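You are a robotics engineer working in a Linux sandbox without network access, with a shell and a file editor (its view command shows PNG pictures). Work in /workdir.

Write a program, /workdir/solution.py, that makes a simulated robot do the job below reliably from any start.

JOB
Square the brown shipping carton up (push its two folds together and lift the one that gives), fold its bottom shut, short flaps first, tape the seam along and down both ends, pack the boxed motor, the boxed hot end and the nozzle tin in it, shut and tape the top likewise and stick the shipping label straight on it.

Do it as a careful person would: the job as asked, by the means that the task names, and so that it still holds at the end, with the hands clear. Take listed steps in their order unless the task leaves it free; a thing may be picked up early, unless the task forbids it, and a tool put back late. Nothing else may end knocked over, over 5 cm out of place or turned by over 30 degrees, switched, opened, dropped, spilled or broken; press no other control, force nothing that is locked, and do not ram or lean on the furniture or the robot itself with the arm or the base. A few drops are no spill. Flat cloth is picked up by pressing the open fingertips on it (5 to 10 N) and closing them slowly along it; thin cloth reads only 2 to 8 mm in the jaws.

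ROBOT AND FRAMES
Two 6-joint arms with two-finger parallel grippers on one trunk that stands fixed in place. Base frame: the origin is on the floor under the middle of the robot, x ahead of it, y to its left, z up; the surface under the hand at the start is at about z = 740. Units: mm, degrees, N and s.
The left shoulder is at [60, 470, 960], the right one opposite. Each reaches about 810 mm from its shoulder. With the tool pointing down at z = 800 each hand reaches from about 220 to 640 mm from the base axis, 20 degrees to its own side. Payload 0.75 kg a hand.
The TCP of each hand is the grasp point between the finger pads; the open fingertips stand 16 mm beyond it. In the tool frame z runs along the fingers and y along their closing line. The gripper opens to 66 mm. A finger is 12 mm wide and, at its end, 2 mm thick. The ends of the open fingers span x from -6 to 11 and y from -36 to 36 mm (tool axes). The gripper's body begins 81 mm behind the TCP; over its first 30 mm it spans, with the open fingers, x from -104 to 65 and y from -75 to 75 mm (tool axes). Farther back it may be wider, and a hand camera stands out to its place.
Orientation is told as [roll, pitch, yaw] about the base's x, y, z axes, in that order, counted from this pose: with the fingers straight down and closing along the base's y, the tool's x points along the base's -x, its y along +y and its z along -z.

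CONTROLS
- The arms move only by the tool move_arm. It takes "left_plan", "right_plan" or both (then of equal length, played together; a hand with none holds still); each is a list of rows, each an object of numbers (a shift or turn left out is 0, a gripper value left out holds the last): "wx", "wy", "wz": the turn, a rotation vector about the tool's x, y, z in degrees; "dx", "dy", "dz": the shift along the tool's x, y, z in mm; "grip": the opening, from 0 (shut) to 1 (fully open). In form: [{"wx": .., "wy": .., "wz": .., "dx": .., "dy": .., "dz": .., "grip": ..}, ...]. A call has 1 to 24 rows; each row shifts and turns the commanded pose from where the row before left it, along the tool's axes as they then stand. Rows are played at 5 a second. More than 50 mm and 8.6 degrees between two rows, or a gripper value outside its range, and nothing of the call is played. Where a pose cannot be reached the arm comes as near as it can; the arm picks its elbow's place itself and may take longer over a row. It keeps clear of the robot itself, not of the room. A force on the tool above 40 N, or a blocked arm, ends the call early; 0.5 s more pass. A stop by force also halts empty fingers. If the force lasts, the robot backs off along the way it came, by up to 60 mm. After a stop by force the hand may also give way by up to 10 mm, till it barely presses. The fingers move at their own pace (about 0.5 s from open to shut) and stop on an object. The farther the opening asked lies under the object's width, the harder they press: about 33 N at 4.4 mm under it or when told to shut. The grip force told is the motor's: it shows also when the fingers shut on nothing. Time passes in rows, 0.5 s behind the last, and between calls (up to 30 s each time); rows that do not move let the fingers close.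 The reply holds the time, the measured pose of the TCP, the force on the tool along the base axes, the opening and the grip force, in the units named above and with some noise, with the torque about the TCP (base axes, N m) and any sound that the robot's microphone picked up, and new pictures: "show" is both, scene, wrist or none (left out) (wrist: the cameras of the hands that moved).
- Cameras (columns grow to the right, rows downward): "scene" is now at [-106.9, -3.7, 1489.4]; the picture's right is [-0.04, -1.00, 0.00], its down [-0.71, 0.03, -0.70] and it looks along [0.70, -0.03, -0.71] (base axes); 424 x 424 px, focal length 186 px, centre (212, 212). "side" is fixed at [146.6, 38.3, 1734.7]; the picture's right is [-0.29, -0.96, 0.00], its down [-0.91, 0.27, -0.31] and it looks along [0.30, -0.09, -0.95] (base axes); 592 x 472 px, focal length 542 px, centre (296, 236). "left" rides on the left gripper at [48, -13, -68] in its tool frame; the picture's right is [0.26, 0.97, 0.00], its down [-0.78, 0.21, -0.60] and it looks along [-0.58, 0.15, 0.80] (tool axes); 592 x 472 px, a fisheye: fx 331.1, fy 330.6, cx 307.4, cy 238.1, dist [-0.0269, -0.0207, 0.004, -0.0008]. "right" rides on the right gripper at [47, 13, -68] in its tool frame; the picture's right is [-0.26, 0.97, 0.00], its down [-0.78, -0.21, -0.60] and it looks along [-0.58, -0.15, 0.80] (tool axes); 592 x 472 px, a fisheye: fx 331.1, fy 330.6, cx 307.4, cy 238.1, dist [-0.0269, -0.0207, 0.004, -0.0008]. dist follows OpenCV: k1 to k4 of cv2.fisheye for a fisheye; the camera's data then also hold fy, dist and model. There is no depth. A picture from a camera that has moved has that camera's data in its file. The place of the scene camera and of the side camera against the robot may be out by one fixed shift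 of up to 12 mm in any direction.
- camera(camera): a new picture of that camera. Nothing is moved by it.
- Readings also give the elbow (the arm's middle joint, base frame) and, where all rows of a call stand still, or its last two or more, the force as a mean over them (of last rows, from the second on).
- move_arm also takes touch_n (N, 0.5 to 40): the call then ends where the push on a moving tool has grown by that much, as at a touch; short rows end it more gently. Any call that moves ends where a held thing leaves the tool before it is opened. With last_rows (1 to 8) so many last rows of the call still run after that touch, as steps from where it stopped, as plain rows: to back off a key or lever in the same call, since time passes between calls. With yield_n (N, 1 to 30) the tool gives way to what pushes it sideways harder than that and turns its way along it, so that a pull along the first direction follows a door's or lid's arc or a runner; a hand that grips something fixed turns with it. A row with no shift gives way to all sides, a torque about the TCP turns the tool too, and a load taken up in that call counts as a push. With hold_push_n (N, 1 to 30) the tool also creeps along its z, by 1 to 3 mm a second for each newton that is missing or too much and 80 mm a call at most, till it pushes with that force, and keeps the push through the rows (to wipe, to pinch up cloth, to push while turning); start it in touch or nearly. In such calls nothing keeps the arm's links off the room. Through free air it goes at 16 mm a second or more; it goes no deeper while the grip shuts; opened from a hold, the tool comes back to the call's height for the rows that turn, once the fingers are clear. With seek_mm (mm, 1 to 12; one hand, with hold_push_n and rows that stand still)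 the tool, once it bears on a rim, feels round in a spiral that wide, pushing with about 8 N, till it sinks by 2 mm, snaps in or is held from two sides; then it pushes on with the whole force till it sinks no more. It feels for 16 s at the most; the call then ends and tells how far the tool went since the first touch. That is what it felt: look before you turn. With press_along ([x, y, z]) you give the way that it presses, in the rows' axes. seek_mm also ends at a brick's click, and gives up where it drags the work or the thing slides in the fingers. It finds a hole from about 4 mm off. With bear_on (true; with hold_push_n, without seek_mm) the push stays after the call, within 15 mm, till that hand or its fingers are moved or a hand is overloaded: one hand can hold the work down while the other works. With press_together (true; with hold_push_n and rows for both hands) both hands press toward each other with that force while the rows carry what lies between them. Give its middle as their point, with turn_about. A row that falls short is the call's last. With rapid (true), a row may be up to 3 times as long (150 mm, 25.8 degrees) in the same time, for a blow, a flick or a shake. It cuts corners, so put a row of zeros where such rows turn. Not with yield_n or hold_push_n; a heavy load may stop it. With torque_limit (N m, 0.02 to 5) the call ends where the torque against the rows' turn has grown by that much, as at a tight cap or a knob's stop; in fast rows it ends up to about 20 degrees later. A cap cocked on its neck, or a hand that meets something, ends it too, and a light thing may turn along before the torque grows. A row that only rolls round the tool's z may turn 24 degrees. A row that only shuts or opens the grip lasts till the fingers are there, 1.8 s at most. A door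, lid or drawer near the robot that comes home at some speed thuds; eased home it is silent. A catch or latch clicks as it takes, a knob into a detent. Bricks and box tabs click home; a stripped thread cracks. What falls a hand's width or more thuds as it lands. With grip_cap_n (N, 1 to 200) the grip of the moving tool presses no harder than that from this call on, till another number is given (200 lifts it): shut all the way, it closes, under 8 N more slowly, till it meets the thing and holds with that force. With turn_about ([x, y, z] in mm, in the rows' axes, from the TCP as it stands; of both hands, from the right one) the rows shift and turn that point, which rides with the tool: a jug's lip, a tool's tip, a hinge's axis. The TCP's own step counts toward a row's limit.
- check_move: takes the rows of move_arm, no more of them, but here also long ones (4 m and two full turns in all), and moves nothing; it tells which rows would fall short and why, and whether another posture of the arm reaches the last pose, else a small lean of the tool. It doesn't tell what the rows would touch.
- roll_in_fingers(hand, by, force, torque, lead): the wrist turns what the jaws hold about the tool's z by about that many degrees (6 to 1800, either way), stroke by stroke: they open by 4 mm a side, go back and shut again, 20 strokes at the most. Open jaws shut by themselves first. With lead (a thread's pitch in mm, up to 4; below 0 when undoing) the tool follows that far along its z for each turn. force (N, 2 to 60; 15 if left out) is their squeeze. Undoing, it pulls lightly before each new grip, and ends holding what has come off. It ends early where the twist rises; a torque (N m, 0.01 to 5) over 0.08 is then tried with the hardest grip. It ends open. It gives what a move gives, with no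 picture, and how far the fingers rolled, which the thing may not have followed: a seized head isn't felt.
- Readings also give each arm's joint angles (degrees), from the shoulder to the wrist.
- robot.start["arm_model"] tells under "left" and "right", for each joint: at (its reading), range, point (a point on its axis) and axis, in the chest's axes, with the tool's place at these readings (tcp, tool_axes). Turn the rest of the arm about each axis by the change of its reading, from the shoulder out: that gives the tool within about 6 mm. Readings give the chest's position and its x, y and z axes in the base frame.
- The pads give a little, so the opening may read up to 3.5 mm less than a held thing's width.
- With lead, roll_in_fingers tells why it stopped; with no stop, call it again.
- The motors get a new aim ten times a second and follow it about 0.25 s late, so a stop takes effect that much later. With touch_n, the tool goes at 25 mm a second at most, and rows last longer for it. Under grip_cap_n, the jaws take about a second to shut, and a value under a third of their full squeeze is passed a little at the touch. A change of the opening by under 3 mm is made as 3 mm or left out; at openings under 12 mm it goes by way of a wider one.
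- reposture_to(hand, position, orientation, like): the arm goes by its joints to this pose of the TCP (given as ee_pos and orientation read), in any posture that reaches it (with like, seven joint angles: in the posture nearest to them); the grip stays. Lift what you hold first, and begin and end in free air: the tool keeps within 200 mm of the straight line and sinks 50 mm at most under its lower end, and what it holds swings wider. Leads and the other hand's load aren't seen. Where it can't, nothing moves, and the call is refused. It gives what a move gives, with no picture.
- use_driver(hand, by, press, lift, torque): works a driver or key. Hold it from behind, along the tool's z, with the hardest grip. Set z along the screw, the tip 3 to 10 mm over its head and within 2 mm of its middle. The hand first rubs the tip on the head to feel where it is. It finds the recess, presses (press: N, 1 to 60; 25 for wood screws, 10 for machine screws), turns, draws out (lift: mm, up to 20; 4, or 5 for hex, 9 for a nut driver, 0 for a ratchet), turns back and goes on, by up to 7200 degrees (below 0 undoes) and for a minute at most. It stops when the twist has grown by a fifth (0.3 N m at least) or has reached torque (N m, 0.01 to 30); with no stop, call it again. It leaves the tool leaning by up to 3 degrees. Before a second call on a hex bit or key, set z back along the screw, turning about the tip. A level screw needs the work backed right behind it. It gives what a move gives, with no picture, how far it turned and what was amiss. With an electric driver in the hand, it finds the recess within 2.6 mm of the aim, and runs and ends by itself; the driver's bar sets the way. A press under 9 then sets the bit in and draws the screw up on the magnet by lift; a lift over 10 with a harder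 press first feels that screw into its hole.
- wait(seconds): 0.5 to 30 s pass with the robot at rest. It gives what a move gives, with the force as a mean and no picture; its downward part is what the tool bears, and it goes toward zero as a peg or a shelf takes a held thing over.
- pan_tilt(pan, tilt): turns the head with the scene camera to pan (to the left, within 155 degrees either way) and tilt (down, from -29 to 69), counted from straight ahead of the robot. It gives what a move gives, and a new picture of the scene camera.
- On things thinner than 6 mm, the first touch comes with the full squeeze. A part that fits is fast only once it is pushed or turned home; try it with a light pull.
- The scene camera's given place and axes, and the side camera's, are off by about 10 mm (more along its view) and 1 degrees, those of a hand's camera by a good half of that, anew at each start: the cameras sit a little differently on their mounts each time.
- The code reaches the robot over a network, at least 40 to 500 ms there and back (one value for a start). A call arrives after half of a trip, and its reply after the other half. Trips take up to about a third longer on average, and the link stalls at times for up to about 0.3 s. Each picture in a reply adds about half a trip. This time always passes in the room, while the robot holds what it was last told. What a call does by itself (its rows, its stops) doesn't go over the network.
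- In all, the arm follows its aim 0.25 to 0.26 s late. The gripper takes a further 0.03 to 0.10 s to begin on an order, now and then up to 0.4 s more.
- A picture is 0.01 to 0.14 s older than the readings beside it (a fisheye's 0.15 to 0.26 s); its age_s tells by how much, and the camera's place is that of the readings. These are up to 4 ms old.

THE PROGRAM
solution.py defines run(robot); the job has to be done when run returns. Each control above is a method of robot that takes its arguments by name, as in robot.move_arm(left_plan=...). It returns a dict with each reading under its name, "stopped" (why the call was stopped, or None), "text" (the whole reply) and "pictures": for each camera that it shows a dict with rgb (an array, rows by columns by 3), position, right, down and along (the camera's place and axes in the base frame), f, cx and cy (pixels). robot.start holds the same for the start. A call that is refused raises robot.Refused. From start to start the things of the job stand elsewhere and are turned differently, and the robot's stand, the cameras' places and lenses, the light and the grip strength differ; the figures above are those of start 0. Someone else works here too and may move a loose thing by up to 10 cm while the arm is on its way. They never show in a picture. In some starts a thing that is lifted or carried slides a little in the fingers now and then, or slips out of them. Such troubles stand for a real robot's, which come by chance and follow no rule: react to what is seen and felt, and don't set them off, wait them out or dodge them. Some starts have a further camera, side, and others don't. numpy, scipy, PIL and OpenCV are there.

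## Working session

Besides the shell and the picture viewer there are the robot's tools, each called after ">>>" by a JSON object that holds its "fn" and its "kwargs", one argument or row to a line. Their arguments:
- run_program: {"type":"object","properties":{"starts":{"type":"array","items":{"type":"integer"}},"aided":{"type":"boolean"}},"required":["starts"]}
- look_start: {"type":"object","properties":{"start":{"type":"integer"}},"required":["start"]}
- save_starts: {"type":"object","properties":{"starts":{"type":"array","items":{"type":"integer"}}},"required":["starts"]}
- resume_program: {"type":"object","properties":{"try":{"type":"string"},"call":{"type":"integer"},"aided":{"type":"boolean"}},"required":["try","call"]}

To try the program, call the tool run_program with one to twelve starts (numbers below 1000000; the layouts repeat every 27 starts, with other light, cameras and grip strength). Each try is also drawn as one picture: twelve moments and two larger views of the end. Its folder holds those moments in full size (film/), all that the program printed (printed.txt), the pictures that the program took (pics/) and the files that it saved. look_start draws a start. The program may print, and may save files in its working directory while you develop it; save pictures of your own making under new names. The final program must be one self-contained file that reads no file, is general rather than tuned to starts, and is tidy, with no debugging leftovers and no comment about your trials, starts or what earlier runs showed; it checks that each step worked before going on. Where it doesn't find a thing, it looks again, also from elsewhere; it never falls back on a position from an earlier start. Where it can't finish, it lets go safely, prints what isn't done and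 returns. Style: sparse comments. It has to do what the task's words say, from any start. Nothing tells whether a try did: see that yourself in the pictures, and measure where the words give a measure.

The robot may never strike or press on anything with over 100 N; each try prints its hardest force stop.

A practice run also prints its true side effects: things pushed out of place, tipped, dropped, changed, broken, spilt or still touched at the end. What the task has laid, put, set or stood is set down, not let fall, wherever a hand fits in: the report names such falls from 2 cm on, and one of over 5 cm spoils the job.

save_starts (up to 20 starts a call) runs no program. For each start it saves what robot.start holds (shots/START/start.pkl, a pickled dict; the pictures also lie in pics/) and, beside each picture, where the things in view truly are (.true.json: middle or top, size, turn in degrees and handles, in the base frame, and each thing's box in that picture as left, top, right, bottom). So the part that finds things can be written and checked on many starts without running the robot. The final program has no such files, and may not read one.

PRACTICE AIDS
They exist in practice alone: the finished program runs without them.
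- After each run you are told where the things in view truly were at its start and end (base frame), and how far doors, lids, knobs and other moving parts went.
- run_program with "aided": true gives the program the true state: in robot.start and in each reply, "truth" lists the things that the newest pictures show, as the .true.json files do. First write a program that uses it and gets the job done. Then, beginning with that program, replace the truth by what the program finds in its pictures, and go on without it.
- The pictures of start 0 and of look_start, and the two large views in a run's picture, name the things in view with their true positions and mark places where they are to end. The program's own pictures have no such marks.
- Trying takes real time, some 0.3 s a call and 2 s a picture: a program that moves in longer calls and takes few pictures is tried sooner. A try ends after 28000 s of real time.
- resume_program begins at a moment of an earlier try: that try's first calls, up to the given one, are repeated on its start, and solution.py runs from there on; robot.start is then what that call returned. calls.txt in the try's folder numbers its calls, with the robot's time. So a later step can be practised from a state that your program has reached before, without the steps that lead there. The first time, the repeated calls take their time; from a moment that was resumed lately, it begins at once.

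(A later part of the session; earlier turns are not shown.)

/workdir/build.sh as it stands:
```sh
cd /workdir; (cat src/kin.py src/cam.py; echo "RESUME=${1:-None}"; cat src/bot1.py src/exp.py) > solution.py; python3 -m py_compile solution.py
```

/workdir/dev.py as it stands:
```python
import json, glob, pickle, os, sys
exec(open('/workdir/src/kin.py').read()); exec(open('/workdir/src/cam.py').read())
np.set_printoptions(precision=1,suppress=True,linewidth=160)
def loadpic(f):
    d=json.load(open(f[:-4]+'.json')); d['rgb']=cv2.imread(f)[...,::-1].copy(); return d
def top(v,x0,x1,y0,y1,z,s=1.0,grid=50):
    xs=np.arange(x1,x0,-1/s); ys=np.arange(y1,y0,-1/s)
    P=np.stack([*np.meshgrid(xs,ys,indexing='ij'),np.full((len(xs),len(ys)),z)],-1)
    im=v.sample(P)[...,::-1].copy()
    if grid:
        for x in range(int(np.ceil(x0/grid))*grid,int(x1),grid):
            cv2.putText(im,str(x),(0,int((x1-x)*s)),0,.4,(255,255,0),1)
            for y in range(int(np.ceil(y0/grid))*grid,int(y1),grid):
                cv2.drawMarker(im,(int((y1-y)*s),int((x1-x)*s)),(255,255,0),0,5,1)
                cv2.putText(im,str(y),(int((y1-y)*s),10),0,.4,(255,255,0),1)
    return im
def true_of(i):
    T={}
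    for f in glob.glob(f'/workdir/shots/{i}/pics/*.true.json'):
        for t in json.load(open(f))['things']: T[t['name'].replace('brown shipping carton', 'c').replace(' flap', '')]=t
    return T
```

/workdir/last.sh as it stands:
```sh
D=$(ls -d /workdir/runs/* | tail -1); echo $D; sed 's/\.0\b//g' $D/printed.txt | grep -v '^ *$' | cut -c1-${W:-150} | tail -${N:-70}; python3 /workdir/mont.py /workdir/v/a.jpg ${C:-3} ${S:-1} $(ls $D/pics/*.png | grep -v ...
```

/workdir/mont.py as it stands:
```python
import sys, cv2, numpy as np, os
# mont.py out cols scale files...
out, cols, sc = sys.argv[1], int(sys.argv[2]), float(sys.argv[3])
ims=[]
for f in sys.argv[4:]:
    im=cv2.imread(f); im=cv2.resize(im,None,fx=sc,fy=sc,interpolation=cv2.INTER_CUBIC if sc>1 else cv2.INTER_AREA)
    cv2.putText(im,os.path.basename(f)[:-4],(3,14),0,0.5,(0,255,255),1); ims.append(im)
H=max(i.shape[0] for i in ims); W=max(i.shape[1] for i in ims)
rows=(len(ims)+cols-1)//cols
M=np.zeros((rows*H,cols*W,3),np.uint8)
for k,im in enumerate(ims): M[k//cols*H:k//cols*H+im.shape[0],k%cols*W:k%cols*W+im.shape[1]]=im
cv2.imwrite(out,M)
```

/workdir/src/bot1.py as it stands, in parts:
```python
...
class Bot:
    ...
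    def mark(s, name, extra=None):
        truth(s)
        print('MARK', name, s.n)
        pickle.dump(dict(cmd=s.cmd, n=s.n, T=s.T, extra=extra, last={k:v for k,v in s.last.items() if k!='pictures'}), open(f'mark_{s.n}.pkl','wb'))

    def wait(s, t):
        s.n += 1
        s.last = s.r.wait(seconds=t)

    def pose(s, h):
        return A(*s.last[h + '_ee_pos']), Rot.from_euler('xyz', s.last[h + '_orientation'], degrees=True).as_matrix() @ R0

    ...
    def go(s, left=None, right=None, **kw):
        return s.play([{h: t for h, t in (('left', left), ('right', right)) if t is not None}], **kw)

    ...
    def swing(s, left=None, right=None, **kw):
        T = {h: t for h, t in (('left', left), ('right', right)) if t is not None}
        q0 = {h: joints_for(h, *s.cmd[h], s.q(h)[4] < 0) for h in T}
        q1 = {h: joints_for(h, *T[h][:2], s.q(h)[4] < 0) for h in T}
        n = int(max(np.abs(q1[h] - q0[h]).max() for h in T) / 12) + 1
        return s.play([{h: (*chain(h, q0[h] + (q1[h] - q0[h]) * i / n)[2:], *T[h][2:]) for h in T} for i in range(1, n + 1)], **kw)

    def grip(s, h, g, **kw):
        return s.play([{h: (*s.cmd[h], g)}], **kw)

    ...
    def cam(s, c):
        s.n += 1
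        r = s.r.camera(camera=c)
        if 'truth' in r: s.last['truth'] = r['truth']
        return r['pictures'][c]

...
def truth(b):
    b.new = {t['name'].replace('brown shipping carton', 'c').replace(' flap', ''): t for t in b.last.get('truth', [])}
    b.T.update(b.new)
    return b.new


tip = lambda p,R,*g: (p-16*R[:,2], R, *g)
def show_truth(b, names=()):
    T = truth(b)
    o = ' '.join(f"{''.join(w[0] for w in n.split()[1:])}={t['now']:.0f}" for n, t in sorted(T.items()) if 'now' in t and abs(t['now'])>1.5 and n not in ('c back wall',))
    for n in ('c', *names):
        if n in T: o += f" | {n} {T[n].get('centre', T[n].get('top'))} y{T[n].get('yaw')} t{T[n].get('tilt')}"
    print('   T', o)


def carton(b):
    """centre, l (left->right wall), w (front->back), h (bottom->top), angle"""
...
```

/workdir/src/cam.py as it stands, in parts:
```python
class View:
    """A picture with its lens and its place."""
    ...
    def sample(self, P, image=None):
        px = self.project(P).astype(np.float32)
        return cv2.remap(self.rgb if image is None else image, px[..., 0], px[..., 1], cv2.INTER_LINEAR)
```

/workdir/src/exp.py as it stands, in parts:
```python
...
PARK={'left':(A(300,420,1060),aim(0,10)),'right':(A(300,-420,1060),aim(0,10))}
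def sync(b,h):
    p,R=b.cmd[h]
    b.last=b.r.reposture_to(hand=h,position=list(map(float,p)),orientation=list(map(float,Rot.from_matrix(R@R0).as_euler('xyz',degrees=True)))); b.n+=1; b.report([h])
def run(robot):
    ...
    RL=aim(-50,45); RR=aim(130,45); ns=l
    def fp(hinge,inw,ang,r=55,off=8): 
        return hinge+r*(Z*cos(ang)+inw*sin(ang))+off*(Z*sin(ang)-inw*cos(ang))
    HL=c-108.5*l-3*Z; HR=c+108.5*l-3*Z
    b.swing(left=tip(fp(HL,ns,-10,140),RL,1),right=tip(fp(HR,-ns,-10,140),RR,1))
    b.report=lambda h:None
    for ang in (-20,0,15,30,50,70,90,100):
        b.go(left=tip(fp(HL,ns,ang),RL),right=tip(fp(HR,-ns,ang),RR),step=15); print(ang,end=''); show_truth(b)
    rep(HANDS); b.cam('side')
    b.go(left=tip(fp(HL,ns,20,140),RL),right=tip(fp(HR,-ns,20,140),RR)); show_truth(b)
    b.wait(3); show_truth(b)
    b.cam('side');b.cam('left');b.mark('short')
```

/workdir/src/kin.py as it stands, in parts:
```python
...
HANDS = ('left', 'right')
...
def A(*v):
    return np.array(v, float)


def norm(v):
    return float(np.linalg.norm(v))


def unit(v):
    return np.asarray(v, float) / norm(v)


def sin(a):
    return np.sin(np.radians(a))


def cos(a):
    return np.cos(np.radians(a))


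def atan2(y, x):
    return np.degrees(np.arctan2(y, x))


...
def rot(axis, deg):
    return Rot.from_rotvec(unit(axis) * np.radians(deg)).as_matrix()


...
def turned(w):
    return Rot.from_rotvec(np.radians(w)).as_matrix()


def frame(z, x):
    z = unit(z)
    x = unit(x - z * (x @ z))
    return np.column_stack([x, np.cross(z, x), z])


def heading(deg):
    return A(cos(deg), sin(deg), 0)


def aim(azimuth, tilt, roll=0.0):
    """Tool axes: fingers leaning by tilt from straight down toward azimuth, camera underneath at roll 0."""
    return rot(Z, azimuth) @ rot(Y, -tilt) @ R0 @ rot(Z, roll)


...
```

>>> {"fn": "resume_program", "kwargs": {
  "try": "019_start0",
  "call": 44,
  "aided": true
}}

```text
start 0: the program crashed; ended at 54 s after 0 calls; force stops 0; side effects: none; picture: runs/020_start0/film.png
truly, at the start (base frame, mm): brown shipping carton middle [442.0, 99.0, 742.0], turned -83.0 degrees; boxed motor middle [524.0, 314.0, 775.0], turned -95.0 degrees; brown shipping carton inside top [398.0, 94.0, 818.0], turned -83.0 degrees; boxed hot end middle [433.0, 330.0, 769.0], turned -104.0 degrees; nozzle tin middle [344.0, 342.0, 766.0], turned -100.0 degrees; shipping label middle [396.0, -428.0, 829.0], turned -93.0 degrees; brown shipping carton back bottom flap middle [373.0, -61.0, 751.0], turned to 0.0 degrees (shut 90.0, open 0.0); brown shipping carton back wall middle [461.0, -50.0, 751.0], turned to 178.0 degrees (shut 90.0, open 0.0); brown shipping carton front bottom flap middle [354.0, 88.0, 742.0], turned to 0.0 degrees (shut 90.0, open 0.0); brown shipping carton left bottom flap middle [354.0, 123.0, 748.0], turned to 0.0 degrees (shut 90.0, open 0.0); brown shipping carton back top flap middle [550.0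, -38.0, 751.0], turned to 0.0 degrees (shut 90.0, open 0.0); red tape gun middle [466.0, -283.0, 783.0], turned -1.0 degrees; order board middle [435.0, 330.0, 747.0], turned -100.0 degrees; brown shipping carton left wall middle [438.0, 134.0, 748.0], turned to 2.0 degrees (shut 90.0, open 0.0); brown shipping carton front top flap middle [531.0, 110.0, 742.0], turned to 0.0 degrees (shut 90.0, open 0.0); brown shipping carton left top flap middle [522.0, 145.0, 748.0], turned to 0.0 degrees (shut 90.0, open 0.0)
truly, at the end (base frame, mm): brown shipping carton middle [333.0, -25.0, 866.0], turned -50.0 degrees; boxed motor middle [524.0, 314.0, 775.0], turned -95.0 degrees; brown shipping carton inside top [392.0, 24.0, 911.0], turned -50.0 degrees; boxed hot end middle [433.0, 330.0, 769.0], turned -104.0 degrees; nozzle tin middle [344.0, 342.0, 766.0], turned -100.0 degrees; shipping label middle [396.0, -428.0, 829.0], turned -93.0 degrees; brown shipping carton back bottom flap middle [473.0, 38.0, 955.0], turned to -0.1 degrees (shut 90.0, open 0.0); brown shipping carton left bottom flap middle [332.0, 92.0, 951.0], turned to 0.1 degrees (shut 90.0, open 0.0); brown shipping carton front bottom flap middle [334.0, -25.0, 955.0], turned to 0.8 degrees (shut 90.0, open 0.0); brown shipping carton right bottom flap middle [475.0, -80.0, 951.0], turned to -0.0 degrees (shut 90.0, open 0.0); brown shipping carton back wall middle [473.0, 38.0, 866.0], turned to 106.1 degrees (shut 90.0, open 0.0); brown shipping carton left wall middle [332.0, 92.0, 866.0], turned to 73.9 degrees (shut 90.0, open 0.0); brown shipping carton right wall middle [475.0, -80.0, 866.0], turned to 73.9 degrees (shut 90.0, open 0.0); brown shipping carton back top flap middle [473.0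, 38.0, 778.0], turned to 0.9 degrees (shut 90.0, open 0.0); brown shipping carton left top flap middle [332.0, 93.0, 782.0], turned to -0.3 degrees (shut 90.0, open 0.0); label feeder middle [422.0, -429.0, 791.0], turned -93.0 degrees
truly, parts that move: brown shipping carton back bottom flap turns from 90 (shut) to 0 (open) degrees: 0 at the start, -0.1 to 0 on the way, -0.1 at the end; brown shipping carton back wall turns from 90 (shut) to 0 (open) degrees: 178 at the start, 106.1 to 178 on the way, 106.1 at the end; brown shipping carton front bottom flap turns from 90 (shut) to 0 (open) degrees: 0 at the start, 0 to 0.8 on the way, 0.8 at the end; brown shipping carton left bottom flap turns from 90 (shut) to 0 (open) degrees: 0 at the start, 0 to 0.1 on the way, 0.1 at the end; brown shipping carton back top flap turns from 90 (shut) to 0 (open) degrees: 0 at the start, 0 to 0.9 on the way, 0.9 at the end; brown shipping carton left wall turns from 90 (shut) to 0 (open) degrees: 2 at the start, 2 to 73.9 on the way, 73.9 at the end; brown shipping carton front top flap turns from 90 (shut) to 0 (open) degrees: 0 at the start, 0 to 0 on the way, 0 at the end; brown shipping carton left top flap turns from 90 (shut) to 0 (open) degrees: 0 at the start, -0.3 to 0 on the way, -0.3 at the end
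[400.34   4.46 916.  ] [ 0.64 -0.77  0.  ] [ 0.77  0.64 -0.  ]
Traceback (most recent call last):
  File "solution.py", line 312, in run
    b.swing(left=tip(fp(HL,ns,-10,140),RL,1),right=tip(fp(HR,-ns,-10,140),RR,1))
    ~~~~~~~^^^^^^^^^^^^^^^^^^^^^^^^^^^^^^^^^^^^^^^^^^^^^^^^^^^^^^^^^^^^^^^^^^^^^
  File "solution.py", line 224, in swing
    n = int(max(np.abs(q1[h] - q0[h]).max() for h in T) / 12) + 1
            ~~~^^^^^^^^^^^^^^^^^^^^^^^^^^^^^^^^^^^^^^^^
  File "solution.py", line 224, in <genexpr>
    n = int(max(np.abs(q1[h] - q0[h]).max() for h in T) / 12) + 1
                       ~~~~~~^~~~~~~
TypeError: unsupported operand type(s) for -: 'NoneType' and 'float'
```

```bash
cd /workdir && N=0 P=3 sh last.sh
```

```text
/workdir/runs/020_start0ls: cannot access '/workdir/runs/020_start0/pics/*.png': No such file or directory
Traceback (most recent call last):
  File "/workdir/mont.py", line 8, in <module>
    H=max(i.shape[0] for i in ims); W=max(i.shape[1] for i in ims)
ValueError: max() iterable argument is empty
```

View /workdir/v/a.jpg

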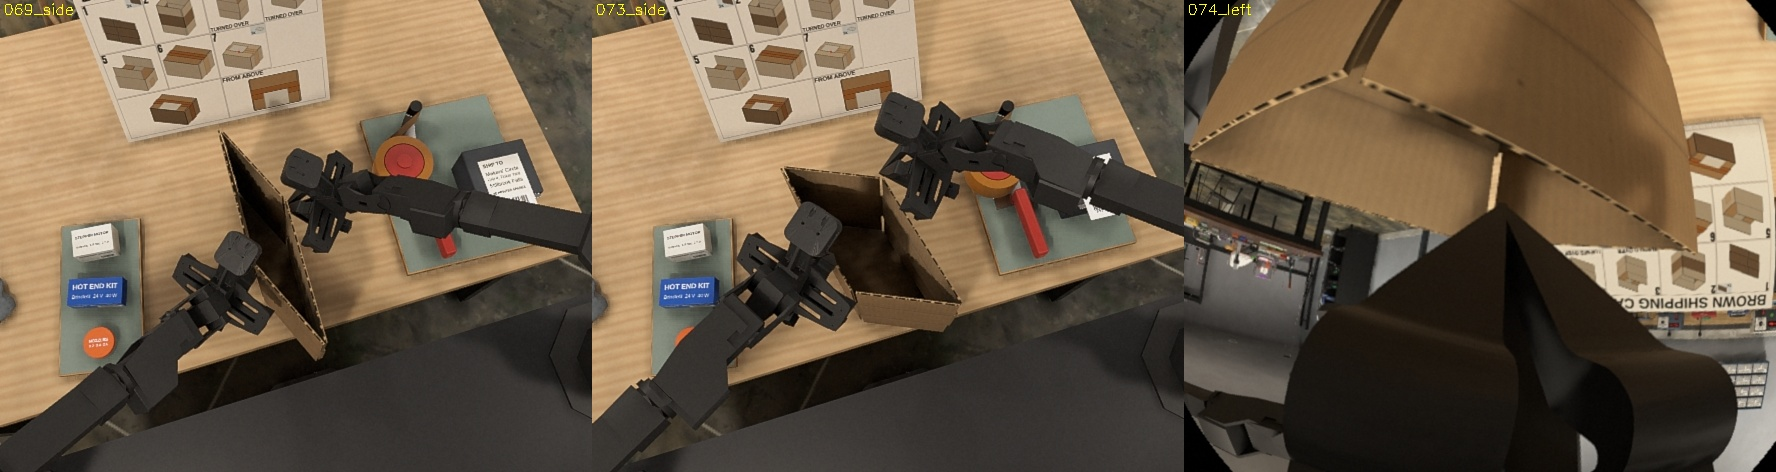

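```bash
cd /workdir
python3 - <<'E'
s=open('/workdir/src/exp.py').read()
s=s[:s.index("def run")]
s+='''def fp(hinge,inw,ang,r=55,off=8): 
    return hinge+r*(Z*cos(ang)+inw*sin(ang))+off*(Z*sin(ang)-inw*cos(ang))
def run(robot):
    np.set_printoptions(precision=2,suppress=True)
    b = Bot(robot); b.n=25; rep=b.report; b.report=lambda h:None
    c,l,w,h,a=carton(b); T=truth(b); s=l*cos(a)+w*sin(a)
    b.go(left=(b.cmd['left'][0]+120*Z,b.cmd['left'][1]),right=(b.cmd['right'][0]+120*Z,b.cmd['right'][1]))
    for k in HANDS: sync(b,k)
    f=A(*T['c right bottom']['pivot'])
    R=frame(h,-s)
    p=f+45*s
    b.swing(right=(p-110*h+160*Z,R),left=PARK['left'])
    b.report=rep
    b.go(right=(p-110*h,R)); b.go(right=(p+10*h,R),step=15); show_truth(b)
    b.grip('right',0); show_truth(b)
    b.report=lambda h:None
    b.go(right=(p+130*Z+30*h,R))
    L=heading(-57); W=heading(33); C=A(388,-50,916)
    R2=frame(-Z,-heading(33-16)); p2=C+108*L+45*heading(17)
    b.go(right=(p2+40*Z,R2)); b.go(right=(p2-4*Z,R2),step=10); rep(['right']); show_truth(b)
    b.grip('right',1); b.go(right=(p2+130*Z,rot(heading(130),-30)@R2)); show_truth(b)
    c,l,w,h,a=carton(b); c[2]=916; print(c,l,w)
    b.mark('stood'); az=atan2(l[1],l[0])
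    RL=aim(az,45); RR=aim(az+180,45); ns=l
    HL=c-108.5*l-3*Z; HR=c+108.5*l-3*Z
    b.swing(left=tip(fp(HL,ns,-10,110),RL,1),right=tip(fp(HR,-ns,-10,110),RR,1))
    for ang in (-20,0,15,30,50,70,90,100):
        b.go(left=tip(fp(HL,ns,ang),RL),right=tip(fp(HR,-ns,ang),RR),step=15); print(ang,end=''); show_truth(b)
    rep(HANDS); b.cam('side')
    b.go(left=tip(fp(HL,ns,20,120),RL),right=tip(fp(HR,-ns,20,120),RR)); show_truth(b)
    b.wait(3); show_truth(b)
    b.cam('side');b.cam('left');b.mark('short')
'''
open('/workdir/src/exp.py','w').write(s)
E
sh build.sh
```

```text
(no output)
```

>>> {"fn": "resume_program", "kwargs": {
  "try": "007_start0",
  "call": 25,
  "aided": true
}}

```text
start 0: the program crashed; ended at 53 s after 13 calls; force stops 0; side effects: none; picture: runs/021_start0/film.png
truly, at the start (base frame, mm): brown shipping carton middle [442.0, 99.0, 742.0], turned -83.0 degrees; boxed motor middle [524.0, 314.0, 775.0], turned -95.0 degrees; brown shipping carton inside top [398.0, 94.0, 818.0], turned -83.0 degrees; boxed hot end middle [433.0, 330.0, 769.0], turned -104.0 degrees; nozzle tin middle [344.0, 342.0, 766.0], turned -100.0 degrees; shipping label middle [396.0, -428.0, 829.0], turned -93.0 degrees; brown shipping carton back bottom flap middle [373.0, -61.0, 751.0], turned to 0.0 degrees (shut 90.0, open 0.0); brown shipping carton back wall middle [461.0, -50.0, 751.0], turned to 178.0 degrees (shut 90.0, open 0.0); brown shipping carton front bottom flap middle [354.0, 88.0, 742.0], turned to 0.0 degrees (shut 90.0, open 0.0); brown shipping carton left bottom flap middle [354.0, 123.0, 748.0], turned to 0.0 degrees (shut 90.0, open 0.0); brown shipping carton back top flap middle [550.0, -38.0, 751.0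], turned to 0.0 degrees (shut 90.0, open 0.0); red tape gun middle [466.0, -283.0, 783.0], turned -1.0 degrees; order board middle [435.0, 330.0, 747.0], turned -100.0 degrees; brown shipping carton left wall middle [438.0, 134.0, 748.0], turned to 2.0 degrees (shut 90.0, open 0.0); brown shipping carton front top flap middle [531.0, 110.0, 742.0], turned to 0.0 degrees (shut 90.0, open 0.0); brown shipping carton left top flap middle [522.0, 145.0, 748.0], turned to 0.0 degrees (shut 90.0, open 0.0)
truly, at the end (base frame, mm): brown shipping carton middle [454.0, 42.0, 742.0], turned -62.0 degrees; boxed motor middle [524.0, 314.0, 775.0], turned -95.0 degrees; brown shipping carton inside top [415.0, 21.0, 818.0], turned -62.0 degrees; boxed hot end middle [433.0, 330.0, 769.0], turned -104.0 degrees; nozzle tin middle [344.0, 342.0, 766.0], turned -100.0 degrees; shipping label middle [396.0, -428.0, 829.0], turned -93.0 degrees; brown shipping carton back wall middle [493.0, -32.0, 870.0], turned to 124.1 degrees (shut 90.0, open 0.0); brown shipping carton back bottom flap middle [415.0, -73.0, 869.0], turned to 1.5 degrees (shut 90.0, open 0.0); brown shipping carton back top flap middle [572.0, 10.0, 870.0], turned to 0.2 degrees (shut 90.0, open 0.0); brown shipping carton right wall middle [526.0, -93.0, 805.0], turned to 55.9 degrees (shut 90.0, open 0.0); brown shipping carton right bottom flap middle [451.0, -133.0, 804.0], turned to -0.5 degrees (shut 90.0, open 0.0); brown shipping carton right top flap middle [601.0, -53.0, 805.0], turned to 0.4 degrees (shut 90.0, open 0.0); red tape gun middle [466.0, -283.0, 783.0], turned -1.0 degrees; order board middle [435.0, 330.0, 747.0], turned -100.0 degrees; brown shipping carton left bottom flap middle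 [346.0, 64.0, 807.0], turned to 0.0 degrees (shut 90.0, open 0.0); brown shipping carton left wall middle [421.0, 104.0, 807.0], turned to 55.9 degrees (shut 90.0, open 0.0)
truly, parts that move: brown shipping carton back bottom flap turns from 90 (shut) to 0 (open) degrees: 0 at the start, 0 to 1.6 on the way, 1.5 at the end; brown shipping carton back wall turns from 90 (shut) to 0 (open) degrees: 178 at the start, 107.5 to 178 on the way, 124.1 at the end; brown shipping carton front bottom flap turns from 90 (shut) to 0 (open) degrees: 0 at the start, 0 to 1.3 on the way, 1 at the end; brown shipping carton left bottom flap turns from 90 (shut) to 0 (open) degrees: 0 at the start, 0 to 0 on the way, 0 at the end; brown shipping carton back top flap turns from 90 (shut) to 0 (open) degrees: 0 at the start, 0 to 0.2 on the way, 0.2 at the end; brown shipping carton left wall turns from 90 (shut) to 0 (open) degrees: 2 at the start, 2 to 72.5 on the way, 55.9 at the end; brown shipping carton front top flap turns from 90 (shut) to 0 (open) degrees: 0 at the start, 0 to 0.6 on the way, 0.6 at the end; brown shipping carton left top flap turns from 90 (shut) to 0 (open) degrees: 0 at the start, -0.3 to 0 on the way, -0.3 at the end
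#31 40.9 r at[265 -119 890] e[0 -1 33][-5 -0 -0] F[1 -5 6] q[89 35 124 -97 87 172] w66.1
#32 43.1 r at[382 -106 889] e[-2 -2 32][-2 0 -1] F[-3 -5 4] q[70 38 116 -114 78 172] w66.1
   T lw=56 rw=56 | c [453.0, 42.0, 742.0] y-63.0 t0
#33 44.2 r at[382 -104 888] e[-2 -1 31][-2 1 -0] F[-2 -4 4] q[70 38 116 -114 78 172] w0.0
   T lw=56 rw=56 | c [454.0, 42.0, 742.0] y-62.0 t0
#36 50.3 r at[488 -128 928] e[-2 -1 16][-2 2 -0] F[16 15 1] q[39 46 43 -1 93 22] w0.0
   T lw=56 rw=56 | c [454.0, 42.0, 742.0] y-62.0 t0
   T lw=56 rw=56 | c [454.0, 42.0, 742.0] y-62.0 t0
[473.41   5.65 916.  ] [ 0.47 -0.88  0.  ] [0. 0. 1.]
MARK stood 38
Traceback (most recent call last):
  File "solution.py", line 329, in run
    b.swing(left=tip(fp(HL,ns,-10,110),RL,1),right=tip(fp(HR,-ns,-10,110),RR,1))
    ~~~~~~~^^^^^^^^^^^^^^^^^^^^^^^^^^^^^^^^^^^^^^^^^^^^^^^^^^^^^^^^^^^^^^^^^^^^^
  File "solution.py", line 224, in swing
    n = int(max(np.abs(q1[h] - q0[h]).max() for h in T) / 12) + 1
            ~~~^^^^^^^^^^^^^^^^^^^^^^^^^^^^^^^^^^^^^^^^
  File "solution.py", line 224, in <genexpr>
    n = int(max(np.abs(q1[h] - q0[h]).max() for h in T) / 12) + 1
                       ~~~~~~^~~~~~~
TypeError: unsupported operand type(s) for -: 'NoneType' and 'float'
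```

```bash
cd /workdir && python3 - <<'E'
s=open('/workdir/src/exp.py').read()
s=s.replace("T['c right bottom']['pivot']","T['c back bottom']['pivot']").replace("R=frame(h,-s)","R=frame(h,l)").replace("p=f+45*s","p=f+20*l")
s=s.replace("""    R2=frame(-Z,-heading(33-16)); p2=C+108*L+45*heading(17)
    b.go(right=(p2+40*Z,R2));""","""    R2=frame(-Z,l); b.go(right=(A(450,-80,1000),R2))
    R2=frame(-Z,heading(-160)); b.go(right=(A(410,-100,1000),R2))
    R2=frame(-Z,-L); p2=C-20*L-73.5*heading(17)
    b.go(right=(p2+60*Z,R2));""").replace("p2-4*Z","p2-10*Z").replace("rot(heading(130),-30)@R2","R2").replace("b.mark('stood'); az","l=-l; b.mark('stood'); az")
open('/workdir/src/exp.py','w').write(s)
E
sh build.sh
```

```text
(no output)
```

>>> {"fn": "resume_program", "kwargs": {
  "try": "007_start0",
  "call": 25,
  "aided": true
}}

```text
start 0: the program ran to its end; ended at 77 s after 30 calls; force stops 0; side effects: carton back bottom is still touched; carton front bottom is still touched; carton left bottom is still touched; carton right bottom is still touched; picture: runs/022_start0/film.png
truly, at the start (base frame, mm): brown shipping carton middle [442.0, 99.0, 742.0], turned -83.0 degrees; boxed motor middle [524.0, 314.0, 775.0], turned -95.0 degrees; brown shipping carton inside top [398.0, 94.0, 818.0], turned -83.0 degrees; boxed hot end middle [433.0, 330.0, 769.0], turned -104.0 degrees; nozzle tin middle [344.0, 342.0, 766.0], turned -100.0 degrees; shipping label middle [396.0, -428.0, 829.0], turned -93.0 degrees; brown shipping carton back bottom flap middle [373.0, -61.0, 751.0], turned to 0.0 degrees (shut 90.0, open 0.0); brown shipping carton back wall middle [461.0, -50.0, 751.0], turned to 178.0 degrees (shut 90.0, open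 0.0); brown shipping carton front bottom flap middle [354.0, 88.0, 742.0], turned to 0.0 degrees (shut 90.0, open 0.0); brown shipping carton left bottom flap middle [354.0, 123.0, 748.0], turned to 0.0 degrees (shut 90.0, open 0.0); brown shipping carton back top flap middle [550.0, -38.0, 751.0], turned to 0.0 degrees (shut 90.0, open 0.0); red tape gun middle [466.0, -283.0, 783.0], turned -1.0 degrees; order board middle [435.0, 330.0, 747.0], turned -100.0 degrees; brown shipping carton left wall middle [438.0, 134.0, 748.0], turned to 2.0 degrees (shut 90.0, open 0.0); brown shipping carton front top flap middle [531.0, 110.0, 742.0], turned to 0.0 degrees (shut 90.0, open 0.0); brown shipping carton left top flap middle [522.0, 145.0, 748.0], turned to 0.0 degrees (shut 90.0, open 0.0)
truly, at the end (base frame, mm): brown shipping carton middle [423.0, 60.0, 948.0], turned -174.0 degrees; boxed motor middle [524.0, 314.0, 775.0], turned -95.0 degrees; brown shipping carton inside top [430.0, -12.0, 1000.0], turned -174.0 degrees; boxed hot end middle [433.0, 330.0, 769.0], turned -104.0 degrees; nozzle tin middle [344.0, 342.0, 766.0], turned -100.0 degrees; shipping label middle [396.0, -428.0, 829.0], turned -93.0 degrees; brown shipping carton back bottom flap middle [337.0, -62.0, 1045.0], turned to -1.4 degrees (shut 90.0, open 0.0); brown shipping carton front bottom flap middle [420.0, 67.0, 1037.0], turned to -0.2 degrees (shut 90.0, open 0.0); brown shipping carton back wall middle [340.0, -68.0, 956.0], turned to 129.9 degrees (shut 90.0, open 0.0); brown shipping carton left bottom flap middle [489.0, 14.0, 1040.0], turned to 0.7 degrees (shut 90.0, open 0.0); brown shipping carton right bottom flap middle [269.0, -8.0, 1034.0], turned to 1.4 degrees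 (shut 90.0, open 0.0); brown shipping carton right wall middle [271.0, -15.0, 949.0], turned to 50.1 degrees (shut 90.0, open 0.0); brown shipping carton left wall middle [493.0, 6.0, 956.0], turned to 50.1 degrees (shut 90.0, open 0.0); brown shipping carton front top flap middle [427.0, 52.0, 860.0], turned to 0.2 degrees (shut 90.0, open 0.0); brown shipping carton back top flap middle [344.0, -76.0, 868.0], turned to -0.4 degrees (shut 90.0, open 0.0); brown shipping carton right top flap middle [274.0, -22.0, 864.0], turned to 0.4 degrees (shut 90.0, open 0.0)
truly, parts that move: brown shipping carton back bottom flap turns from 90 (shut) to 0 (open) degrees: 0 at the start, -2.3 to 1.1 on the way, -1.4 at the end; brown shipping carton back wall turns from 90 (shut) to 0 (open) degrees: 178 at the start, 105.1 to 178 on the way, 129.9 at the end; brown shipping carton front bottom flap turns from 90 (shut) to 0 (open) degrees: 0 at the start, -0.2 to 0.8 on the way, -0.2 at the end; brown shipping carton left bottom flap turns from 90 (shut) to 0 (open) degrees: 0 at the start, 0 to 3.1 on the way, 0.7 at the end; brown shipping carton back top flap turns from 90 (shut) to 0 (open) degrees: 0 at the start, -0.5 to 0.2 on the way, -0.4 at the end; brown shipping carton left wall turns from 90 (shut) to 0 (open) degrees: 2 at the start, 2 to 74.9 on the way, 50.1 at the end; brown shipping carton front top flap turns from 90 (shut) to 0 (open) degrees: 0 at the start, 0 to 1 on the way, 0.2 at the end; brown shipping carton left top flap turns from 90 (shut) to 0 (open) degrees: 0 at the start, -0.3 to 0 on the way, -0.3 at the end
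#31 38.3 r at[252 -40 906] e[1 -4 17][-1 1 -0] F[1 -7 3] q[91 39 106 -94 86 54] w66.1
#32 40.5 r at[368 -24 906] e[-2 -2 17][-1 1 -0] F[-3 -8 3] q[75 43 98 -106 76 52] w66.1
   T lw=69 rw=69 | c [405.0, 50.0, 742.0] y-84.0 t0
#33 41.6 r at[369 -23 904] e[-2 -2 15][-1 1 -0] F[-1 -7 2] q[75 43 98 -106 76 51] w2.9
   T lw=75 rw=75 | c [403.0, 48.0, 762.0] y-80.0 t5
#38 53.4 r at[306 -49 930] e[-1 6 24][1 -2 1] F[3 7 15] q[60 27 76 -1 75 117] w2.9
   T bb=-2 lw=75 rw=75 | c [449.0, 11.0, 870.0] y120.0 t92
   T lw=75 rw=75 | c [454.0, 14.0, 866.0] y120.0 t90
[382.77  -4.14 916.  ] [-0.49  0.87  0.  ] [-0.87 -0.49  0.  ]
MARK stood 40
-20   T lw=75 rw=75 | c [454.0, 14.0, 866.0] y120.0 t90
0   T lw=75 rw=75 | c [456.0, 28.0, 866.0] y124.0 t90
15   T lb=3 lw=66 rb=2 rw=66 | c [453.0, 36.0, 866.0] y140.0 t90
30   T lb=3 lw=57 rb=2 rw=57 | c [449.0, 57.0, 866.0] y162.0 t90
50   T lb=2 lw=46 rb=2 rw=46 | c [450.0, 60.0, 866.0] y175.0 t90
70   T bb=-2 lb=2 lw=39 rb=2 rw=39 | c [451.0, 55.0, 866.0] y-179.0 t90
90   T bb=-2 lb=2 lw=34 rw=34 | c [452.0, 51.0, 866.0] y-175.0 t90
100   T lb=2 lw=33 rw=33 | c [439.0, 52.0, 866.0] y-168.0 t90
#50 71.9 l at[351 53 919] e[-1 2 -3][1 0 -0] F[0 0 4] q[53 13 113 28 12 -33] w66.1
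#50 71.9 r at[420 -62 945] e[6 -2 22][0 -2 -1] F[3 -0 6] q[34 35 71 46 74 -99] w66.1
   T lw=50 rw=50 | c [423.0, 60.0, 946.0] y-174.0 t85
   T lw=50 rw=50 | c [423.0, 60.0, 948.0] y-174.0 t85
MARK short 55
```

```bash
cd /workdir
cat > t6.py <<'E'
exec(open('dev.py').read())
import time
D=pickle.load(open('runs/014_start0/data.pkl','rb'))
print({k:v for k,v in D[2][1].items() if k!='rgb'})
out=[]
for h in HANDS:
    S=np.array([d[1]['rgb'] for d in D if d[0]==h])
    out.append(np.percentile(S,85,axis=0).astype(np.uint8)[...,::-1])
cv2.imwrite('v/a.jpg',np.vstack([np.hstack(out),np.hstack([D[5][1]['rgb'][...,::-1],D[40][1]['rgb'][...,::-1]])]))
E
python3 t6.py
```

```text
{'position': array([ 461.5,  477. , 1155.7]), 'right': array([ 0.6,  0.8, -0.1]), 'down': array([ 0.7, -0.4,  0.6]), 'along': array([ 0.4, -0.4, -0.8]), 'f': 331.1, 'cx': 307.4, 'cy': 238.1, 'fy': 330.6, 'dist': array([-0., -0.,  0., -0.]), 'model': 'fisheye', 'age_s': 0.21}
```

View /workdir/v/a.jpg

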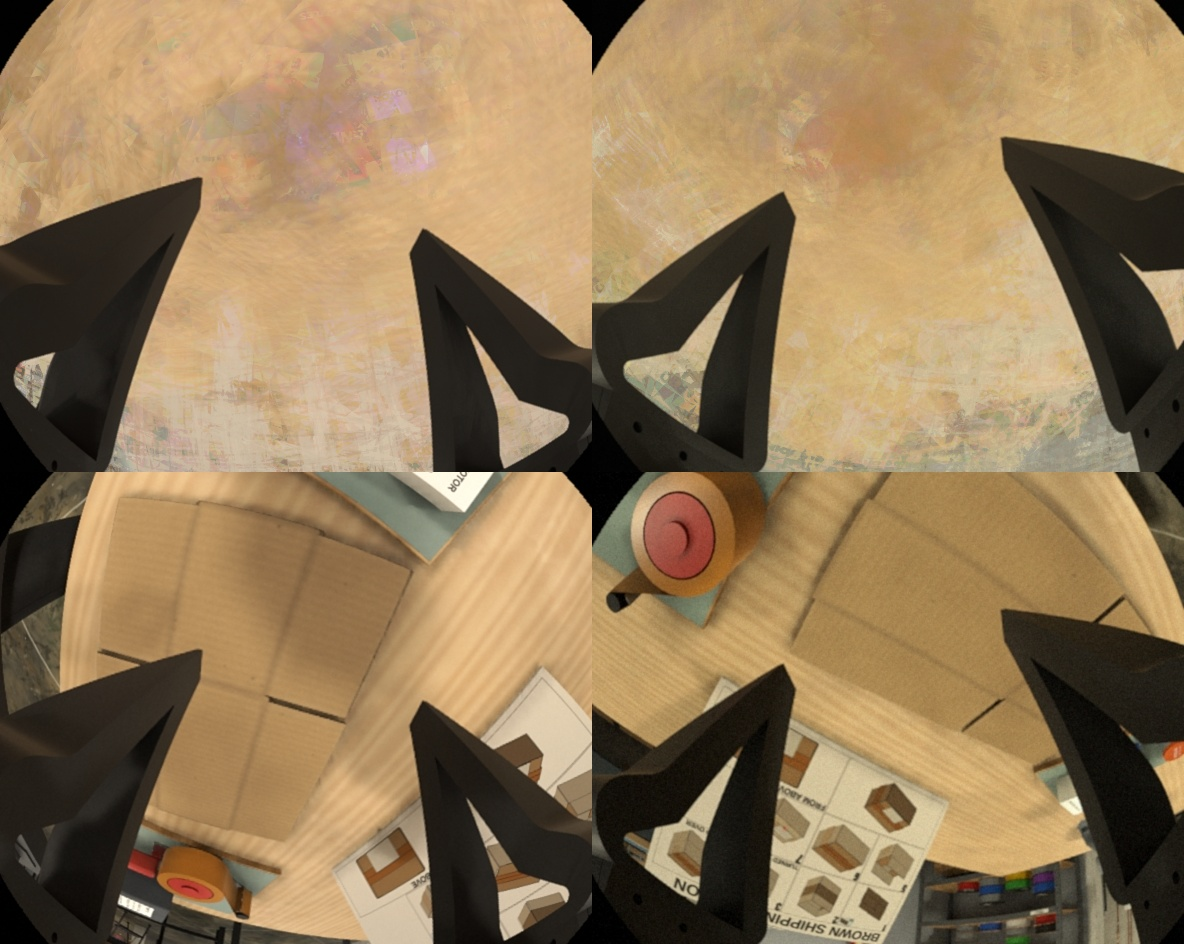

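```bash
cd /workdir && cat > sfm.py <<'E'
exec(open('dev.py').read())
import time
def finger_mask(ims):
    g=np.percentile(np.array([i.max(2) for i in ims]),85,axis=0)
    return cv2.erode((g>110).astype(np.uint8)*255,np.ones((9,9),np.uint8))
sift=cv2.SIFT_create(contrastThreshold=0.012,edgeThreshold=8,enable_precise_upscale=True)
PL=[(A(200,-650,765),X,Y,700,1400),(A(700,-260,712),unit(A(92,0,133)),Y,400,520)]
def feats(v,mask):
    out=[]
    for o,a,b,n,m in PL:
        P=o+np.arange(n)[:,None,None]*a+np.arange(m)[None,:,None]*b
        g=v.sample(P,cv2.cvtColor(v.rgb,cv2.COLOR_RGB2GRAY)); k=v.sample(P,mask)
        d=P-v.p; k[(d@v.R[:,2])<0.3*np.linalg.norm(d,axis=-1)]=0
        k[np.abs(d@np.cross(a,b))<0.35*np.linalg.norm(d,axis=-1)]=0
        dt=cv2.distanceTransform((k>250).astype(np.uint8),cv2.DIST_L2,3)
        kp={p.pt:p for p in sift.detect(g,k) if dt[int(p.pt[1]),int(p.pt[0])]>1.5*p.size and 2.5<p.size<20}
        kp=sorted(kp.values(),key=lambda p:-p.response)[:400]
        for p in kp: p.angle=0
        if len(kp)<3: out.append(None); continue
        kp,de=sift.compute(g,kp)
        uv=np.array([p.pt for p in kp]); W=o+uv[:,1:]*a+uv[:,:1]*b
        r=(W-v.p)@v.R; r/=np.linalg.norm(r,axis=1)[:,None]
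        out.append((W,r,np.sqrt(de/de.sum(1,keepdims=True))))
    return out
def match(F,G):
    S=F[2]@G[2].T
    S[np.linalg.norm(F[0][:,None]-G[0][None],axis=-1)>130]=0
    j=S.argmax(1); i=np.arange(len(j)); s=np.sort(S,1)
    ok=(S.argmax(0)[j]==i)&(1-s[:,-1]<0.55*(1-s[:,-2]))&(s[:,-1]>0.9)
    return i[ok],j[ok]
if __name__=='__main__':
  for st in (0,1,2):
    D=pickle.load(open(f'runs/014_start{st}/data.pkl','rb'))
    M={h:finger_mask([d[1]['rgb'] for d in D if d[0]==h]) for h in HANDS}
    V=[View(d[1]) for d in D]; t=time.time()
    F=[feats(v,M.get(d[0],np.full(v.rgb.shape[:2],255,np.uint8))) for v,d in zip(V,D)]
    print(time.time()-t)
    E=[]
    for a in range(len(V)):
        for b in range(a):
            for k in range(2):
                if F[a][k] and F[b][k]:
                    i,j=match(F[a][k],F[b][k])
                    if len(i)>=5: E+=[(a,b,k,x,y,*F[a][k][1][x],*F[b][k][1][y]) for x,y in zip(i,j)]
    E=np.array(E); print(len(E),np.bincount(E[:,2].astype(int)),np.bincount(E[:,:2].astype(int).ravel()))
    np.save(f'v/E{st}.npy',E)
E
python3 sfm.py
```

```text
30.048090934753418
54175 [19421 34754] [2611 1715 2499  792  746 1254 1602 1644 3237 3115 2926 3065 2882 1089 1852 1890 2656 1701 2193 1409 3373 1960 1089  894  531 1442 1935  817  647  725  649
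  614 1124 1005 1360 1499 1586 3264 2731 2956 2986 2688 2897 1350 2745 3052 2720 2552  903 1274 2739 3075  314 1050  604 1019 3224 2079]
30.34219765663147
58758 [16941 41817] [1599 1858  385  848 1419 3952 1296 1570 2911 2030  647 4333 4532  900 1231 2519 3794 3088 1363 2481 1682 2465 1156 1012  765 1020  858 1828 1855 2829 3533
 2535 3727 3311 2816 3614 2109 3523 3603 3511 2339  871  354 3409 1461  484  210 1032 1456 3621 1245 3360 2562 1445 1228  938  588  405]
24.762490034103394
78274 [24590 53684] [2575  673 2759 4661 2245 1138 1789 1493 4275 2401 1524  963 2991 3590 1590 2846 3652  957  728 2993 2909 1615 2806 2409 2735 2823 1713 3021 2908 2826 3336
 1893 1998 3032 2760 2280 4286 4407 3649 4016 2655 1788 3501 4168 3965 3137 2224 3285 3319 3935 4790 3604 2845  301 4224  804 4484  254]
```

```bash
cd /workdir && cat > ba.py <<'E'
exec(open('dev.py').read())
import scipy.sparse as sp
from scipy.sparse.csgraph import connected_components
def epi(pa,da,pb,db):
    t=pb-pa; ca=np.cross(da,t); cb=np.cross(db,t)
    return 331*(ca*db).sum(1)/np.sqrt((ca*ca).sum(1)+(cb*cb).sum(1))
def free_epi(p0,R0_,E):
    a,b=E[:,0].astype(int),E[:,1].astype(int); N=len(p0); x=np.zeros((N,6)); pr=np.tile([1/10]*3+[1/2]*3,N)**2
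    for sc in (20,20,10,10,5,5,3,3,2,2,1,1,1,.7,.7,.7):
        p=p0+x[:,:3]; R=turned(x[:,3:])@R0_
        da=np.einsum('nij,nj->ni',R[a],E[:,5:8]); db=np.einsum('nij,nj->ni',R[b],E[:,8:11])
        r=epi(p[a],da,p[b],db); J=np.zeros((len(r),12))
        for k,e in enumerate(np.eye(3)):
            J[:,k]=(epi(p[a]+1e-3*e,da,p[b],db)-r)*1e3; J[:,6+k]=-J[:,k]; T=rot(e,1e-3).T
            J[:,3+k]=(epi(p[a],da@T,p[b],db)-r)*1e3; J[:,9+k]=(epi(p[a],da,p[b],db@T)-r)*1e3
        w=1/(1+(r/sc)**2)/sc/3
        cols=np.hstack([a[:,None]*6+np.arange(6),b[:,None]*6+np.arange(6)])
        Js=sp.csr_matrix(((J*w[:,None]).ravel(),cols.ravel(),np.arange(0,12*len(r)+1,12)),shape=(len(r),6*N))
        x-=np.linalg.solve((Js.T@Js).toarray()+np.diag(pr),Js.T@(r*w)+pr*x.ravel()).reshape(N,6)
    print('inl',(np.abs(r)<1).mean(),np.median(np.abs(r)))
    return x,r
def normal(p,R,v,t,ray,sc,w):
    d=np.einsum('nij,nj->ni',R[v],ray); Q=np.eye(3)-d[:,:,None]*d[:,None]; M=t.max()+1
    for _ in range(2):
        H=np.zeros((M,3,3))+1e-9*np.eye(3); g=np.zeros((M,3))
        np.add.at(H,t,Q*w[:,None,None]); np.add.at(g,t,np.einsum('nij,nj->ni',Q,p[v])*w[:,None])
        Xp=np.linalg.solve(H,g[...,None])[...,0]; u=Xp[t]-p[v]; L=np.maximum(np.linalg.norm(u,axis=1),100)
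        r=np.einsum('nij,nj->ni',Q,u); e=331*np.linalg.norm(r,axis=1)/L
        w=(331/L/0.4)**2/(1+(e/sc)**2)**2
    J=np.concatenate([-Q,np.radians(L)[:,None,None]*np.cross(np.eye(3),d[:,None])],2)
    N=len(p); H=np.zeros((M,3,3))+1e-9*np.eye(3); np.add.at(H,t,Q*w[:,None,None])
    B=np.zeros((M,N,3,6)); np.add.at(B,(t,v),J*w[:,None,None]); B=B.transpose(0,2,1,3).reshape(M,3,-1)
    C=np.zeros((N,6,6)); np.add.at(C,v,J.transpose(0,2,1)@J*w[:,None,None])
    gc=np.zeros((N,6)); np.add.at(gc,v,np.einsum('nij,ni->nj',J,r)*w[:,None])
    gp=np.zeros((M,3)); np.add.at(gp,t,r*w[:,None])
    K=np.linalg.solve(H,B).reshape(3*M,-1)
    from scipy.linalg import block_diag
    return block_diag(*C)-B.reshape(3*M,-1).T@K, gc.ravel()-K.T@gp.ravel(), w,e,Xp
if __name__=='__main__':
  for st in (0,1,2):
    D=pickle.load(open(f'runs/014_start{st}/data.pkl','rb')); E=np.load(f'v/E{st}.npy')
    V=[View(d[1]) for d in D]; p0=np.array([v.p for v in V]); Ra=np.array([v.R for v in V]); N=len(V)
    x,r=free_epi(p0,Ra,E); E=E[np.abs(r)<1.0]
    ida=(E[:,0]*2+E[:,2])*1000+E[:,3]; idb=(E[:,1]*2+E[:,2])*1000+E[:,4]
    ids,first,inv=np.unique(np.r_[ida,idb],return_index=True,return_inverse=True)
    ray=np.r_[E[:,5:8],E[:,8:11]][first]; v=(ids//2000).astype(int)
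    _,t=connected_components(sp.coo_matrix((np.ones(len(E)),(inv[:len(E)],inv[len(E):])),shape=(len(ids),)*2),directed=False)
    keep=np.bincount(t)[t]>=3; v,ray=v[keep],ray[keep]; t=np.unique(t[keep],return_inverse=True)[1]
    w=np.ones(len(v)); pr=np.tile([1/10]*3+[1/3]*3,N)**2
    for sc in (3,2,1.5,1,1,1,1,1):
        H,g,w,e,Xp=normal(p0+x[:,:3],turned(x[:,3:])@Ra,v,t,ray,sc,w)
        x-=np.linalg.solve(H+np.diag(pr),g+pr*x.ravel()).reshape(N,6)
    print(len(v),t.max(),np.median(e),(e<1).mean())
    print(np.hstack([x[[0,2,3,4,5,6,7]],x[[1,30,31,32,33,34,35]]]))
    pickle.dump(dict(p=p0+x[:,:3],R=turned(x[:,3:])@Ra,H=H,v=v,t=t,ray=ray,w=w,X=Xp,e=e),open(f'v/ba{st}.pkl','wb'))
E
time python3 ba.py
```

```text
inl 0.7952561144439317 0.2468726818794938
14477 2024 0.36319321130603743 0.7395178559093735
[[  33.9  -15.7 -131.6    0.2    0.1    1.4   81.5   -8.4  -84.5   -0.1    0.8    1.9]
 [ -26.8  -89.5  -21.6    0.     3.5   -2.   -31.6   74.2    5.2   -3.4   -1.4   -3. ]
 [ -35.8  -54.1    5.     1.5    3.6   -1.3  -27.3   78.5   17.3   -4.1   -2.5   -2.4]
 [ -21.4  -38.     1.     2.     3.1   -1.6  -19.9   63.     4.2   -1.8   -2.7   -2.9]
 [ -18.1  -36.8    6.     2.     3.1   -1.8   -4.4   64.5   14.7   -1.7   -2.2   -1.8]
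 [  -3.9  -52.   -11.8    1.8    3.9   -1.   -10.9   39.5   13.1   -1.8   -1.1   -2.2]
 [ -17.3  -64.9   -6.2    0.6    2.1   -2.9    3.7   65.5   -7.2   -1.9   -1.9   -3. ]]
inl 0.8136423976309609 0.21152348693586465
14507 1929 0.33158482677555406 0.7634245536637485
[[ -34.5    6.3 -154.3    0.8    0.     0.8   61.6  -13.7  -60.6    0.3    0.1    0.4]
 [ -21.7  -25.9    4.7   -2.2    0.4    1.1    2.6   49.9   16.     1.9   -2.3   -2.5]
 [  -5.1  -16.2   -8.2   -2.     0.8    0.8    2.5   49.8    6.     0.9   -2.    -3.1]
 [   7.5    4.3    6.6   -1.5    1.5    1.2    5.6   26.     7.4    2.    -1.1   -3. ]
 [  37.7    2.7   -3.4   -0.6    2.     1.     3.9   24.8    8.3    2.5   -1.9   -2.8]
 [  23.4  -24.1   -4.4   -1.3    1.4    1.2    4.4   32.3    9.7    1.9   -2.1   -2.9]
 [  28.3  -25.8    6.1   -0.9    1.3    1.7   18.8   31.3    5.1    3.3   -1.7   -2.2]]
inl 0.8026547768096686 0.2423624155996508
18409 2073 0.42747618700086193 0.6838502906187192
[[ 136.2 -133.  -432.3    0.2    1.8   -1.6  299.5   -7.9 -273.2    0.3    1.8   -1.5]
 [  49.3  -86.8    6.9   -1.2    0.4    0.6  -82.1  204.7   -1.6   -1.4   -3.2   -0.4]
 [  30.4  -79.8   25.2   -1.     0.1    0.6 -126.3  142.2   54.2   -0.7   -3.     0. ]
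 [  -1.7 -109.2   10.5   -0.2   -0.1    0.8 -115.1  297.5    4.7   -2.5   -1.8   -0.3]
 [ -11.6 -151.6    1.     0.2   -0.2    0.8  -85.2  241.9    1.8   -1.2   -1.8    0.7]
 [ -55.1 -147.9   -8.4   -0.2   -0.3    0.8  -79.   231.2   37.    -1.    -2.     0.9]
 [ -80.3 -144.5   45.5    0.2   -0.4    0.9  -71.6  207.1   23.5   -1.3   -2.5    0.3]]
real	0m6.915s
user	0m11.120s
sys	0m0.488s
```

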